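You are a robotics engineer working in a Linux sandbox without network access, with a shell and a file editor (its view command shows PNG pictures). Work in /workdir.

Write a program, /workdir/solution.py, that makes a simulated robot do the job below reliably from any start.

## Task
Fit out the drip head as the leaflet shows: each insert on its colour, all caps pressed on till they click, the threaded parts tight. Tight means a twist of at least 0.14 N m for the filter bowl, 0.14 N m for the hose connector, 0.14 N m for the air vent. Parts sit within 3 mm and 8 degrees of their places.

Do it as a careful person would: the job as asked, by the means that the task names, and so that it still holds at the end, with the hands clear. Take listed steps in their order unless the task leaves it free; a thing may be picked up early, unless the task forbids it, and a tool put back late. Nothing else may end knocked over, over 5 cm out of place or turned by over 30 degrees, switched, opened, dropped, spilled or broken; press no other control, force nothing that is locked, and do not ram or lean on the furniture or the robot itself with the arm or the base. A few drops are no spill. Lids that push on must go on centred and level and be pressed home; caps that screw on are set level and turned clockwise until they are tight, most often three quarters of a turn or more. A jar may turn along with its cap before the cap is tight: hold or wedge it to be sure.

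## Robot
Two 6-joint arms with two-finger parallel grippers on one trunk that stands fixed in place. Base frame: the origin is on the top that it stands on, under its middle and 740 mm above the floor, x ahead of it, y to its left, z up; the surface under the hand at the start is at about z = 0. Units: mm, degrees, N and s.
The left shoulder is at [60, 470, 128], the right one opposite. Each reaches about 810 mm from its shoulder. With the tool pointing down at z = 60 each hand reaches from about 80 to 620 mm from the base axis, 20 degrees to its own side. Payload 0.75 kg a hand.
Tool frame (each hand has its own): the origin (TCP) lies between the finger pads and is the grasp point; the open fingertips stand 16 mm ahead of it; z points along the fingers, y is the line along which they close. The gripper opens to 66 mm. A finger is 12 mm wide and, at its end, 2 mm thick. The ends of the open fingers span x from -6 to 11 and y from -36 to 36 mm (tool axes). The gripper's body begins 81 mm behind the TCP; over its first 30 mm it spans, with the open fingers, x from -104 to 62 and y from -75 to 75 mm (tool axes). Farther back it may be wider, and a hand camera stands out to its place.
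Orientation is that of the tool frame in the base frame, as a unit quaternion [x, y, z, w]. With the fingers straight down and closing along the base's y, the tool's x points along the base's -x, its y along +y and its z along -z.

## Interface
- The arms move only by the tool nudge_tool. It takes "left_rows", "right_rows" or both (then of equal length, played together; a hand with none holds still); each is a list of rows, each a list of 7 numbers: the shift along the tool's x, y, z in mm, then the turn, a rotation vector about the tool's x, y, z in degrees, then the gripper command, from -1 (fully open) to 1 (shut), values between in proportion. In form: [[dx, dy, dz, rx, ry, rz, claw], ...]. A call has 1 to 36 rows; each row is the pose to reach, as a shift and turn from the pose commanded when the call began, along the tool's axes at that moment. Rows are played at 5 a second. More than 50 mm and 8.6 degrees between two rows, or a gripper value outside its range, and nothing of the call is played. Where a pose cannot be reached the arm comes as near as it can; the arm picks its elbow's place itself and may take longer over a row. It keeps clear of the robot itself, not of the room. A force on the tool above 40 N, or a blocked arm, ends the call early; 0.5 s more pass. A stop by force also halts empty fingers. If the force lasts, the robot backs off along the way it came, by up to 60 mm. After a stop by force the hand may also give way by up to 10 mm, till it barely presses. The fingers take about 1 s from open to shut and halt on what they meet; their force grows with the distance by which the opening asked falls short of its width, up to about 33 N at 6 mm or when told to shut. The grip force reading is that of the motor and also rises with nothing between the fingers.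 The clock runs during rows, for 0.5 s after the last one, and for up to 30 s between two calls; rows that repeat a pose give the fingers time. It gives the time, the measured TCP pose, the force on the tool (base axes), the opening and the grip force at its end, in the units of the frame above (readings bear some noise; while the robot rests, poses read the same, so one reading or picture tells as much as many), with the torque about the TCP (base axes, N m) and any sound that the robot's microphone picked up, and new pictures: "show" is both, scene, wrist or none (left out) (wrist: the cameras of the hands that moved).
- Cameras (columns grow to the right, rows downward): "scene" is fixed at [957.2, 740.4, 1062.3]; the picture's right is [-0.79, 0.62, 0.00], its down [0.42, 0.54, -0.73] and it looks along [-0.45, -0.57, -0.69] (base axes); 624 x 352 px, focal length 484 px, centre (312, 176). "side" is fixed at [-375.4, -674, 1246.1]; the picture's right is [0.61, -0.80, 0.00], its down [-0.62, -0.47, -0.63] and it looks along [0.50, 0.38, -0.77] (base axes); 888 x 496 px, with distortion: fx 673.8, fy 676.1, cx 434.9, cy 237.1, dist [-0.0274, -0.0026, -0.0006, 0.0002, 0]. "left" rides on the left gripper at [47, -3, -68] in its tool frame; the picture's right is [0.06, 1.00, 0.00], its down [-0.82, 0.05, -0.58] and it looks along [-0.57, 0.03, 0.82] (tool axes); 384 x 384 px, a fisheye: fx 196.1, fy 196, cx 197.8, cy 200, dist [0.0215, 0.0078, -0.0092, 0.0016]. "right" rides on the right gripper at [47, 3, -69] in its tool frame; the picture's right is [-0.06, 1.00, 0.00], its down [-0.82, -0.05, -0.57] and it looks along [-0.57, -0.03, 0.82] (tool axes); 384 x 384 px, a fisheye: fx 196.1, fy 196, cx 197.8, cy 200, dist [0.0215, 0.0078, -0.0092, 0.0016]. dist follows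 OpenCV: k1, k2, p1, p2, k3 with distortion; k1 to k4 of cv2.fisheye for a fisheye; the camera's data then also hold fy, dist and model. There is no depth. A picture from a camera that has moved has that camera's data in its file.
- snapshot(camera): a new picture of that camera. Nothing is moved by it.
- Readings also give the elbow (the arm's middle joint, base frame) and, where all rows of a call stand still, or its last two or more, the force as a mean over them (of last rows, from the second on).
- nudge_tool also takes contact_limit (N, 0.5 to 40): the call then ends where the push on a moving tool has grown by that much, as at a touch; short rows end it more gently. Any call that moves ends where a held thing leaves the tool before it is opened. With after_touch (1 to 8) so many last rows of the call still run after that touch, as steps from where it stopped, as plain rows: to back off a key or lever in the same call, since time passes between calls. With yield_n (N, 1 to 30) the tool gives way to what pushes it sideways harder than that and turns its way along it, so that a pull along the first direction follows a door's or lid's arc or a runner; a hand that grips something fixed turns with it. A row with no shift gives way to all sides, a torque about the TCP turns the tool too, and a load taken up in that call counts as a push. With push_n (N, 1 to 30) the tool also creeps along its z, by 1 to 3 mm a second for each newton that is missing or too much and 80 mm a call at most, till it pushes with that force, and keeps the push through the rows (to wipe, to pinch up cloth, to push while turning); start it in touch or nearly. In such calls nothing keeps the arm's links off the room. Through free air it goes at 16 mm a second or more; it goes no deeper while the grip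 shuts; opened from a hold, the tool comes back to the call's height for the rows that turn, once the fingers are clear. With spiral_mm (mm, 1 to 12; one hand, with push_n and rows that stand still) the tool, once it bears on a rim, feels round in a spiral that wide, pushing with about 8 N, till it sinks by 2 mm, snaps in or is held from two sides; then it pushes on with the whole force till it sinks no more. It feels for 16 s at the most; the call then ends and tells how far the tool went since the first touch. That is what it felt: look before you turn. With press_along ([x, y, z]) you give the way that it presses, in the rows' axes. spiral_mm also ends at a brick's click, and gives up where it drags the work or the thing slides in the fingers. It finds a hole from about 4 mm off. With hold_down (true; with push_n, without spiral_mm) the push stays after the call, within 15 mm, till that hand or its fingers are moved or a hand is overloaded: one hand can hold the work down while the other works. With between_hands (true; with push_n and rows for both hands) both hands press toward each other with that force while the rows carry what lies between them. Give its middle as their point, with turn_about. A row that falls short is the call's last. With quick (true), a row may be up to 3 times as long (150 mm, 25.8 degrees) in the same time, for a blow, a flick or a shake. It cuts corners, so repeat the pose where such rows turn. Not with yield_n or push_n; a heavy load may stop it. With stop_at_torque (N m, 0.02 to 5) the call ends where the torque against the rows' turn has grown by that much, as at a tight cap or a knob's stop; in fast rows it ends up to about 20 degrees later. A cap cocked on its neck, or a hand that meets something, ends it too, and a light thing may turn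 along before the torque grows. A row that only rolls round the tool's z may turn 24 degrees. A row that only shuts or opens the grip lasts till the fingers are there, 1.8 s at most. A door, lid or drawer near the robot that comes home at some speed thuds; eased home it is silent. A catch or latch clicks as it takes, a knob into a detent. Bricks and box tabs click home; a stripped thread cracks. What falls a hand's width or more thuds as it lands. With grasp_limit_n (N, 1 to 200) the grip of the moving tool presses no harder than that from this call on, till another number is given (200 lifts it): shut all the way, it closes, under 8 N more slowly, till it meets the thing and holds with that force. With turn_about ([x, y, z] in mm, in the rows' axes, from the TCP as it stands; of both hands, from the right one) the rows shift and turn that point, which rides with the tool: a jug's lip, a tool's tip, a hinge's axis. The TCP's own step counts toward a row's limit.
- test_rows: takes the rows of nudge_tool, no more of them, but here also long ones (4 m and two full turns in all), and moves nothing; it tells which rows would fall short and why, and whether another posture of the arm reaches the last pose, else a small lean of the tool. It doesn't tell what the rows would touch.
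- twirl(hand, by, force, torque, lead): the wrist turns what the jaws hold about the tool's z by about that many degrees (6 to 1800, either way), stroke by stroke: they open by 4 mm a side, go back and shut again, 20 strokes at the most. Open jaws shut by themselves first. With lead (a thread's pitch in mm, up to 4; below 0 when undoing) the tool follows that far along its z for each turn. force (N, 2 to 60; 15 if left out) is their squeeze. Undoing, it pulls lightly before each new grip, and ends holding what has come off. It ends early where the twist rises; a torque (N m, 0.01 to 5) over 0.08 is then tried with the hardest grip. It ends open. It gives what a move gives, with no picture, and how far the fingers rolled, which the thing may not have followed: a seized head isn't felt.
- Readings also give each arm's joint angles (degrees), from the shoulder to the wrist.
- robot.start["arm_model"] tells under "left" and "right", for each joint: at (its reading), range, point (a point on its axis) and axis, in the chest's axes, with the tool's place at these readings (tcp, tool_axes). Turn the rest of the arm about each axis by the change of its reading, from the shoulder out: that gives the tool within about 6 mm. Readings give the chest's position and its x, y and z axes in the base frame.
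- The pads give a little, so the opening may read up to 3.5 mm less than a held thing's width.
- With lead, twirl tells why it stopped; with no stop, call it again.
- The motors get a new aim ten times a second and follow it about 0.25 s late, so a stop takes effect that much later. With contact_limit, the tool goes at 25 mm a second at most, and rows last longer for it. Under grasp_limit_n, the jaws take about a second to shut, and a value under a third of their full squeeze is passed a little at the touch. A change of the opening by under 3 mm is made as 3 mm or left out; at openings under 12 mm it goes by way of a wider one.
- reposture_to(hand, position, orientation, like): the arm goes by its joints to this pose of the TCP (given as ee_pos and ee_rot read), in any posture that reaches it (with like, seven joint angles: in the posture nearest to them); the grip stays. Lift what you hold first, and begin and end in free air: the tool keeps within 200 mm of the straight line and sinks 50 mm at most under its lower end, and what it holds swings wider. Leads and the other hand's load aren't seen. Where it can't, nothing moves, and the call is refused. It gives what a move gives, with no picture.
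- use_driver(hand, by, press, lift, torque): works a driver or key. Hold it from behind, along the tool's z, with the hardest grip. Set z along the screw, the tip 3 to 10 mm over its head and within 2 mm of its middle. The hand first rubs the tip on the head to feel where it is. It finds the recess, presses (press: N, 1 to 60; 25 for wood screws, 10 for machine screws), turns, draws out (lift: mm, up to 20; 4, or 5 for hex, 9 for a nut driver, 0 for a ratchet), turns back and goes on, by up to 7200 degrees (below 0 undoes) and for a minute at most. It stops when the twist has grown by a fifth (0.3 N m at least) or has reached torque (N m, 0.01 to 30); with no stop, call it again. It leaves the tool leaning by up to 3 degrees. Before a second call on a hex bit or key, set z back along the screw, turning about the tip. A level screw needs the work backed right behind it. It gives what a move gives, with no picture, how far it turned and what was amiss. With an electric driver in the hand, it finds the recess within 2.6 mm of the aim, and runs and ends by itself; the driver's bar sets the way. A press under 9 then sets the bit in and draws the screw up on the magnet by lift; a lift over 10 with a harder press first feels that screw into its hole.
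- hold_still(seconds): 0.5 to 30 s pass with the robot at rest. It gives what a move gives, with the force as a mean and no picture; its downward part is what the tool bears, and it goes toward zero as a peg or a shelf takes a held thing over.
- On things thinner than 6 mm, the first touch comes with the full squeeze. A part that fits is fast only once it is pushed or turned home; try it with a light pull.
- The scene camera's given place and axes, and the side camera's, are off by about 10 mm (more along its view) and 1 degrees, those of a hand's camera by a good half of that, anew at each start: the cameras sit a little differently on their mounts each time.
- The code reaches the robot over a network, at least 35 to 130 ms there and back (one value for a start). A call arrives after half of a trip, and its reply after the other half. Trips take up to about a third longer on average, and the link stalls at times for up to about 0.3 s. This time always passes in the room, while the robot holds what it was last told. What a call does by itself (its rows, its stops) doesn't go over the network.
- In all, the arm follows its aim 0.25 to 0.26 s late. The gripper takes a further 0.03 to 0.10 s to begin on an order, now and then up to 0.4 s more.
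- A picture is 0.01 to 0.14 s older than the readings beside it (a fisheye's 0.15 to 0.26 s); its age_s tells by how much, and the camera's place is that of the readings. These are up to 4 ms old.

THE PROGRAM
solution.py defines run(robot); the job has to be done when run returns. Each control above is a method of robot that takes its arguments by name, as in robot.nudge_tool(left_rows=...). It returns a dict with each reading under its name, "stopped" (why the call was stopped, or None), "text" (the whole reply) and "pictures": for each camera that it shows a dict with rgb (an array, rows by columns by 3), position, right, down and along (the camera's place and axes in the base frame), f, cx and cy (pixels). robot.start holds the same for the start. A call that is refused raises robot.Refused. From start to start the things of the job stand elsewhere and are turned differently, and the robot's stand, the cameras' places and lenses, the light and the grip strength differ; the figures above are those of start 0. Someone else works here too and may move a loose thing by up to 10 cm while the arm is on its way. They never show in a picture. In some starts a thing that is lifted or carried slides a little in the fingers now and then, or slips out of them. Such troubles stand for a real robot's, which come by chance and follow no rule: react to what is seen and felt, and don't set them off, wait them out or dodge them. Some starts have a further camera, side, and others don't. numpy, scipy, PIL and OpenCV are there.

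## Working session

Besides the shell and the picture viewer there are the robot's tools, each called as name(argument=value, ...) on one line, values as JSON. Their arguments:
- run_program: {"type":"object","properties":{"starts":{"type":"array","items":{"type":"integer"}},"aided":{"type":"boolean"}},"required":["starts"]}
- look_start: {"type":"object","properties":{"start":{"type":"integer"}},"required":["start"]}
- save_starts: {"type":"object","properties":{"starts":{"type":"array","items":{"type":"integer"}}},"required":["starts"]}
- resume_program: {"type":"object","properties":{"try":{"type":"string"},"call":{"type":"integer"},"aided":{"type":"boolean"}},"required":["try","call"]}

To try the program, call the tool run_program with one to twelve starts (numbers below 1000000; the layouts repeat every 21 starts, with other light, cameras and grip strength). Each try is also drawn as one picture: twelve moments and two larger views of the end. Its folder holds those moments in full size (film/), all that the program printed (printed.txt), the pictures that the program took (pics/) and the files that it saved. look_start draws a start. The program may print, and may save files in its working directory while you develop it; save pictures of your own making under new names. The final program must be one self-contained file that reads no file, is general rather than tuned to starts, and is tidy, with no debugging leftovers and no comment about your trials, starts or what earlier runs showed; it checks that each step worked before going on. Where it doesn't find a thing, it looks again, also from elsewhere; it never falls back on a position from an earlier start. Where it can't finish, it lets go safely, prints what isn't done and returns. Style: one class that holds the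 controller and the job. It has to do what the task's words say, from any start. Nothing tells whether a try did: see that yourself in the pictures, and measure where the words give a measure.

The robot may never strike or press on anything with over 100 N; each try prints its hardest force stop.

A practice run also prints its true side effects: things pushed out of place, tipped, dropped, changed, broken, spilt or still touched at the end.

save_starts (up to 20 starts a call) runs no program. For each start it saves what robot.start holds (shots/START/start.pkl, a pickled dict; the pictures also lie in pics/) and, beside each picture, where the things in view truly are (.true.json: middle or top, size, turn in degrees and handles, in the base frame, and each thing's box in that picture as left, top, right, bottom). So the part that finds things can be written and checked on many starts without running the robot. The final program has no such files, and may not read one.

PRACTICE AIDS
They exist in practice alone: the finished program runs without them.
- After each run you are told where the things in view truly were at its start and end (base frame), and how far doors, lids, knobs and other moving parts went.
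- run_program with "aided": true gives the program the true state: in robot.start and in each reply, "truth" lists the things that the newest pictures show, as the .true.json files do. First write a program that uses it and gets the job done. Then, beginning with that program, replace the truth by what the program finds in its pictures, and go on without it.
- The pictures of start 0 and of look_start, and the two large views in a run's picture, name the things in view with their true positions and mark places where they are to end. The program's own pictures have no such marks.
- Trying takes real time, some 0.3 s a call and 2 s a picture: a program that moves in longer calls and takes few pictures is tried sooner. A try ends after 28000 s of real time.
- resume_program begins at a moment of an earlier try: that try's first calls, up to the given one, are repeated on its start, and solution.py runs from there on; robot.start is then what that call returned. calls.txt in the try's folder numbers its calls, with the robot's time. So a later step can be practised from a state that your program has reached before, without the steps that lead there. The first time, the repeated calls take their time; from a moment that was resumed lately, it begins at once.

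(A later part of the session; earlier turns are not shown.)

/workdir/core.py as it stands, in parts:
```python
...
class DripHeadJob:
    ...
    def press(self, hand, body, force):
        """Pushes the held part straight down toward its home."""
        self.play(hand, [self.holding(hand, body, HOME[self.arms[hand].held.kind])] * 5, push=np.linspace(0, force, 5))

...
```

View /workdir/tmp/a.png

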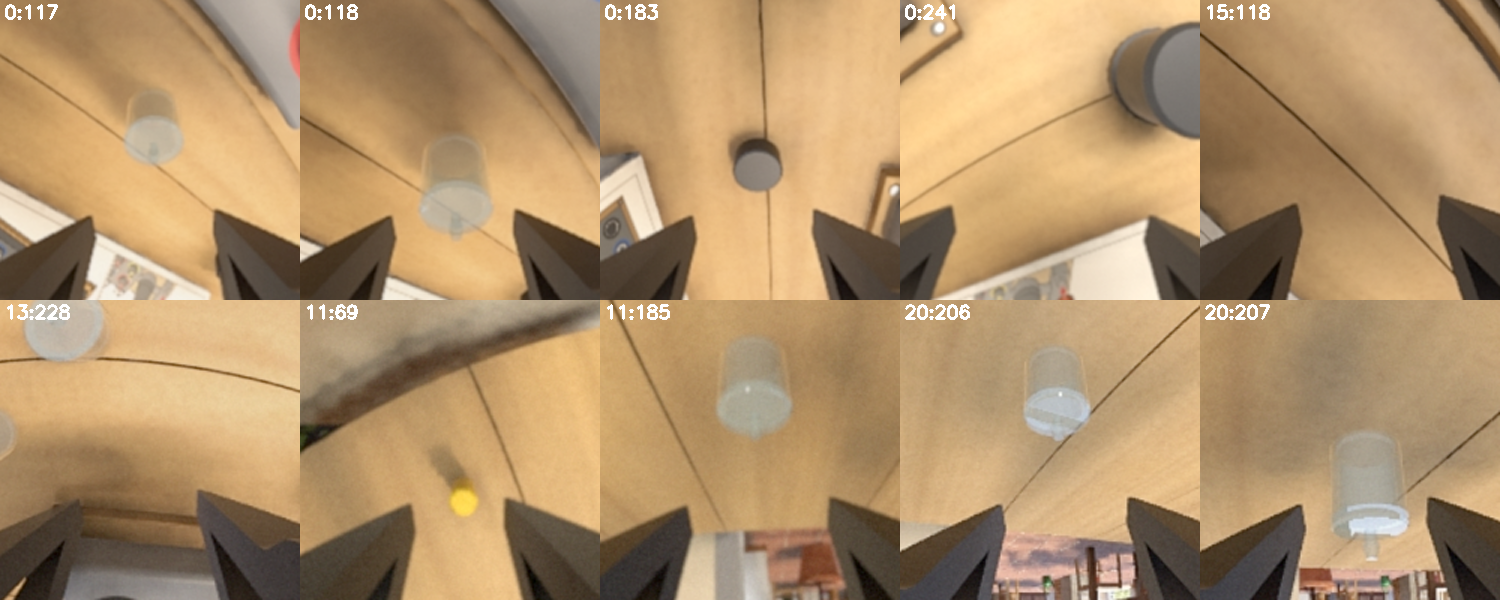

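```bash
cd /workdir && cat > stats.py <<'E'
import sys,glob,re,numpy as np,collections
np.set_printoptions(precision=1,suppress=True,linewidth=200)
vec=lambda s:np.array(s.split(),float)
for d in sorted(glob.glob(f'runs/{sys.argv[1]}_start*')):
    kind='';out=[];ent=collections.Counter();press=[];tq=[];seat=[];ht=[]
    for l in open(d+'/dev.txt'):
        n=l[1:].split()[0]
        if '=====' in l: kind=l.split()[3]; key=(kind,n)
        if m:=re.search(r'hold \[(.*?)\] \[(.*?)\] d \[(.*?)\] (\(.*\)|None)',l):
            dd=vec(m[3]); 
            if np.abs(dd).max()>2.2 or m[4]=='None': out.append(f'{n}:{kind} d{dd} ax{vec(m[2])*57} {m[4]}')
        if '  head ' in l:
            ent[key]+=1
            if 'None' in l and kind not in('connector','vent'): out.append(f'{n}:{kind} nohead')
        if m:=re.search(r'press (\d+)',l): press.append(kind[0]+m[1])
        if m:=re.search(r'roll 2 .*M \[.*, (.*?)\] w',l): tq.append(kind[0]+m[1])
        if m:=re.search(r'seated (.*)',l): seat.append(float(m[1]))
        if m:=re.search(r'roll (\d\d+) q6 (-?\d+)',l): ht.append(m[2])
    print(d[5:],'| retries',{k:v for k,v in ent.items() if v>1},'| press',' '.join(press),'| seated',min(seat,default=0),'\n   tq',' '.join(tq),'\n   q6',' '.join(ht))
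    for o in out: print('    ',o)
E
python3 stats.py 015
```

```text
015_start0 | retries {('cap', '182'): 2} | press c12 c12 c12 c12 b12 b12 | seated 0.9 
   tq b0.24 b0.24 b0.28 b0.3 b0.29 b0.3 b0.32 c0.31 c0.29 c0.23 c0.3 c0.34 v0.2 v0.22 v0.28 v0.24 v0.29 v0.3 v0.33 
   q6 162 162 162 -70 158 158 158 -70 -37 160 160 160 -72
     125:cap d[ 1.9 -0.2 -2.3] ax[-0. -0.] (53, 0.72)
015_start10 | retries {} | press  | seated 0 
   tq  
   q6 
015_start11 | retries {} | press c12 c12 c21 c12 b12 b12 | seated 0.89 
   tq b0.26 b0.32 b0.26 b0.3 b0.26 b0.5 b0.6 c0.26 c0.33 c0.27 c0.31 c0.37 v0.25 v0.23 v0.24 v0.29 v0.31 v0.47 
   q6 163 163 163 -64 160 160 160 -64 -35 162 161 161 -64
     138:cap d[-3.2 -0.1  0.6] ax[ 2.9 -0. ] (37, 0.44)
     139:cap d[ 3.6 -0.2 -0.9] ax[-1.1  0. ] (40, 0.48)
     151:cap d[0. 0. 0.] ax[0. 0.] None
015_start13 | retries {} | press c12 c12 c12 c12 c21 c12 b12 b12 | seated 0.89 
   tq b0.25 b0.27 b0.27 b0.3 b0.28 b0.32 b0.29 b0.48 b0.78 c0.29 c0.27 c0.32 c0.38 v0.25 v0.31 v0.28 v0.35 v0.34 
   q6 164 164 164 -50 164 164 164 -63 -46 161 161 161 -65
     110:yellow d[-0.4 -0.1  2.4] ax[-49.6   0. ] (39, 0.68)
     193:cap d[ 1.2 -0.1 -2.2] ax[-1.7 -0. ] (51, 0.63)
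015_start15 | retries {} | press c12 c12 c12 b12 b12 | seated 0.89 
   tq b0.28 b0.32 b0.29 b0.28 b0.28 b0.48 b0.64 c0.29 c0.22 c0.34 c0.22 c0.54 c0.63 v0.29 v0.27 v0.28 v0.25 v0.3 v0.33 
   q6 160 160 160 -65 160 160 160 -63 -45 162 162 163 -63
015_start19 | retries {} | press c12 c12 c12 b12 b12 | seated 0.89 
   tq b0.29 b0.33 b0.25 b0.29 b0.33 b0.59 c0.31 c0.25 c0.32 c0.36 v0.26 v0.4 v0.38 
   q6 164 164 164 -61 165 165 165 -59 -34 162 162 162 -56
     133:cap d[0. 0. 0.] ax[0. 0.] None
     134:cap d[ 1.1 -0.1 -3.6] ax[-0.6  0. ] (51, 0.62)
015_start20 | retries {} | press y8 c12 c12 c21 c12 c12 c12 c12 b12 b12 | seated 0.89 
   tq b0.3 b0.29 b0.31 b0.31 c0.3 c0.34 v0.28 v0.33 v0.28 v0.29 v0.3 v0.32 
   q6 156 156 156 -68 158 157 158 -54 -37 159 159 159 -62
     158:cap d[ 2.4 -0.2  0.7] ax[-1.7  0.6] (67, 0.74)
     185:cap d[ 0.9  0.1 -2.6] ax[-22.2   0.6] (48, 0.56)
015_start9 | retries {} | press c12 c12 c12 c12 c21 | seated 0.85 
   tq  
   q6 
     153:cap d[ 0.6  0.  -2.7] ax[-1.1  0. ] (59, 0.74)
```

```bash
cd /workdir && wc -l src/*.py && cat build.sh devrun.sh rep.sh && cat src/a_head.py
```

```text
  100 src/a_head.py
  360 src/b_math.py
  316 src/c_core.py
   67 src/d_survey.py
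  162 src/e_parts.py
  126 src/f_plan.py
  209 src/g_hands.py
   96 src/h_job.py
 1436 total
#!/bin/sh
cd /workdir; cat src/[a-y]_*.py > core.py
#!/bin/sh
# freezes the present core + harness into solution.py, so that edits during a run do no harm
cd /workdir; ./build.sh
{ cat core.py; echo; sed -e '/from core import/d' dev.py; echo "def run(robot):"; echo "    traced(DripHeadJob)(robot).run()"; } > solution.py
python3 -c "import solution"
#!/bin/sh
for d in runs/$1_start*; do echo "## $d"; grep -v "heard': .\{0,3\}snap.\{0,3\}}\|torque grew" $d/dev.txt | grep "SETBACK\|END\| ! \|inspect\|survey\|RELAY\|Traceback\|Error" | sed -e 's/; the commanded pose is now the measured one//' | cut -c1-${2:-190}; done
"""Fits out the drip head: inserts, clear caps, blanking caps, filter screen, bowl, connector and vent.

The hand cameras do all the measuring. The drip head serves as the calibration target for the arms' joint
offsets, the fingers as that for the cameras' mounts. Poses are 4 x 4 matrices; units are mm and degrees.
"""
from types import SimpleNamespace as Record

import cv2
import numpy as np
from scipy.optimize import least_squares
from scipy.spatial.transform import Rotation

HANDS = ("left", "right")
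UP = np.array([0.0, 0.0, 1.0])

# The arms: shoulder places, link offsets, joint limits kept by the planner, and how the joints give way.
SHOULDER = {"left": np.array([60.0, 470.0, 128.0]), "right": np.array([60.0, -470.0, 128.0])}
JOINT_SIGN = {"left": np.array([-1, 1, 1, -1, 1, -1]), "right": np.ones(6)}
LINKS = np.array([[0, 0, 0], [59.55, 0, 300], [0, 0, 300], [0, 0, 0], [0, 0, 0], [0, 0, 199.8]])
JOINT_LOW = np.array([-150, -90, 26, -120, 12, -165])
JOINT_HIGH = np.array([150, 64, 170, 120, 121, 165])
JOINT_SAG = np.array([[0, 0.95, 0, 0, 0, 0], [0, 0.7, 0.33, 0, 0, 0], [0, 0.18, -0.1, 0, 0.21, 0]])
JOINT_PLAY, PLAY_PER_SAG = np.array([0.16, 0.42, 0.25, 0.13, 0.18, 0.14]), np.array([0, 0.57, 0.65, 0, 0, 0])
JOINT_STIFFNESS = np.array([80, 430, 227, 20, 37, 10]) * np.pi / 180
FULL_OPENING = 66.0

# A finger's outline as its hand's camera sees it: (from, to, samples), y counted from the half opening.
FINGER_EDGES = [((14.6, 15.18, -15.53), (8.5, 1.85, 14.5), 20),
                ((7.3, 0.25, 14.16), (2.8, 0.24, 13.57), 6),
                ((-3.0, 0.48, 8.6), (-24.1, 6.5, -50.1), 30)]
FINGER_SHADE = [[(8.5, 0.2, 15.5), (0, 0.2, 14), (-33, 9, -76), (-20, 30, -95), (20, 70, -85), (28, 70, -62),
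                 (22, 31, -51)],
                [(27, 12, -42), (27, 50, -42), (32, 50, -75), (10, 12, -75)]]
PINCH = (3.5, 0.0, 12.0)

# Colours as they look once the table's wood has been balanced to WOOD.
WOOD = np.array([225.0, 172.0, 100.0])
COLOURS = {"board": (205, 150, 90), "grey": (128, 122, 116), "thread": (95, 90, 85), "dark": (60, 55, 50),
           "red": (205, 55, 45), "blue": (50, 90, 170), "yellow": (225, 185, 45), "clear": (185, 175, 150),
           "milky": (200, 190, 175),
           "orange": (215, 100, 35), "green": (55, 135, 55), "mesh": (150, 100, 50)}

# The drip head in its own frame: origin on the table under the middle of the outlets, y toward the filter.
OUTLETS = [(x, y, colour) for x, row in ((-28, ("dark", "blue", "red", "yellow")), (28, ("yellow", "dark", "blue", "red")))
           for y, colour in zip((-75, -25, 25, 75), row)]
SOCKET, STUDS = (0, 143.2), {"connector": (-34, 208.7), "vent": (34, 208.7)}
HEAD_CYLINDERS = ([(x, y, r, z0, z1, c) for x, y, colour in OUTLETS
                   for r, z0, z1, c in ((18.5, 38, 39.1, colour), (13.3, 39.1, 46.1, "dark"), (9.7, 46.1, 55.6, "dark"))]
                  + [(*SOCKET, 27.9, 12, 38, "grey"), (*SOCKET, 20.4, 38, 48.9, "thread"), (*SOCKET, 5.8, 48.9, 66, "thread")]
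                  + [(*stud, 8.8, 36.7, 50, "grey") for stud in STUDS.values()])
HEAD_BOXES = [((-59.7, -101.5, 12), (59.7, 103.4, 38)), ((-50.1, 194.1, 12), (50.1, 223.5, 36.7)),
              ((-9, 100, 16), (9, 200, 34))]

# The loose parts as stacks of cylinders (radius, from, to, colour), upright on the table.
INSERTS, THREADED = ("red", "blue", "yellow"), ("bowl", "connector", "vent")
SHAPES = {**{colour: [(5.8, 0.5, 33.4, colour)] for colour in INSERTS},
          "cap": [(13.2, 0, 28.2, "clear"), (13.4, 28.2, 30.8, "milky")],
          "blank": [(13.5, 0, 15.3, "dark")],
          "screen": [(14.6, 0, 6.8, "red"), (13.5, 6.8, 48.4, "mesh"), (14.6, 48.4, 55.2, "red")],
          "bowl": [(27, 0, 14.5, "dark"), (23.9, 14.5, 63, "dark"), (21, 63, 66, "dark")],
          "connector": [(15.6, 0, 17, "orange"), (7.9, 17, 40, "orange"), (6.4, 40, 44, "orange")],
          "vent": [(15.5, 0, 14.5, "green"), (13.7, 14.5, 29, "green"), (10.1, 29, 37, "green"), (4, 37, 41, "green")]}

# Where each part is pinched: the height above its foot, and its width there.
GRIPS = {**{colour: (25, 12) for colour in INSERTS}, "cap": (22, 27), "blank": (9, 27), "screen": (44, 28),
         "bowl": (52, 48), "connector": (30, 16), "vent": (27, 27)}
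TIGHTENING_GRIPS = {**GRIPS, "connector": (12, 31)}
REVERSIBLE = (*INSERTS, "screen")

# Angles between the fingers and a part's axis, by how far the part is tipped when it is taken and when it is put down.
SLANTS = {(0, 0): (0, 12, 24, 36, -12, -24), (90, 0): (48, 55, 61, -42, -48), (90, 90): (90, -90, 70, -70, 110, -110),
          (180, 90): (135, 125, 145, -135, -125, -145)}

# The thread's pitch, and the wrist's torque (N m) that leaves a safe margin over the twist asked for.
PITCH, TIGHT = 3.0, 0.29

# Heights of a part's foot on the head: where it first meets its place, and where it is home.
ENTRY = {**{colour: 56 for colour in INSERTS}, "cap": 56, "blank": 56, "screen": 66, "bowl": 53, "connector": 50, "vent": 50}
HOME = {**{colour: 38 for colour in INSERTS}, "cap": 46, "blank": 46, "screen": 38, "bowl": 38, "connector": 37, "vent": 37}

# The leaflet's steps: which part goes where.
STEPS = ([(colour, (x, y)) for x, y, colour in OUTLETS if colour in INSERTS]
         + [("cap", (x, y)) for x, y, colour in OUTLETS if colour in INSERTS]
         + [("blank", (x, y)) for x, y, colour in OUTLETS if colour not in INSERTS]
         + [("screen", SOCKET), ("bowl", SOCKET), *STUDS.items()])

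# The robot's own bases and its camera post, as cylinders on the table.
STANDS = ([(*SHOULDER[hand][:2], radius, 0, top) for hand in HANDS for radius, top in ((104, 20), (62, 190))]
          + [(0, 0, 48, 0, 60), (-5, 0, 35, 0, 130), (-30, 0, 35, 0, 400)])
MAP_CORNER, MAP_CELL, MAP_SIZE = np.array([-150.0, -800.0, 0.0]), 5.0, (190, 300)

# The part of each shape that shows a tint, where that is not all of it.
KINDS_BY_TINT = {"red": ("red", "screen"), "blue": ("blue",), "yellow": ("yellow",), "orange": ("connector",),
                 "green": ("vent",), "grey": ("cap", "blank", "bowl")}
TINTED = {"cap": [(13.4, 26, 31, "milky")], "screen": SHAPES["screen"][2:]}
BOARD = ((-72, -112, 0), (72, 232, 12))

# The wooden rack that stands loose on the table, in its own frame.
RACK_PLATE = ((-71, -47, 0), (71, 47, 10))
RACK_COLLARS = [(x, y, 11, 10, 23) for x in (-50, 0, 50) for y in (-25, 25)]
```

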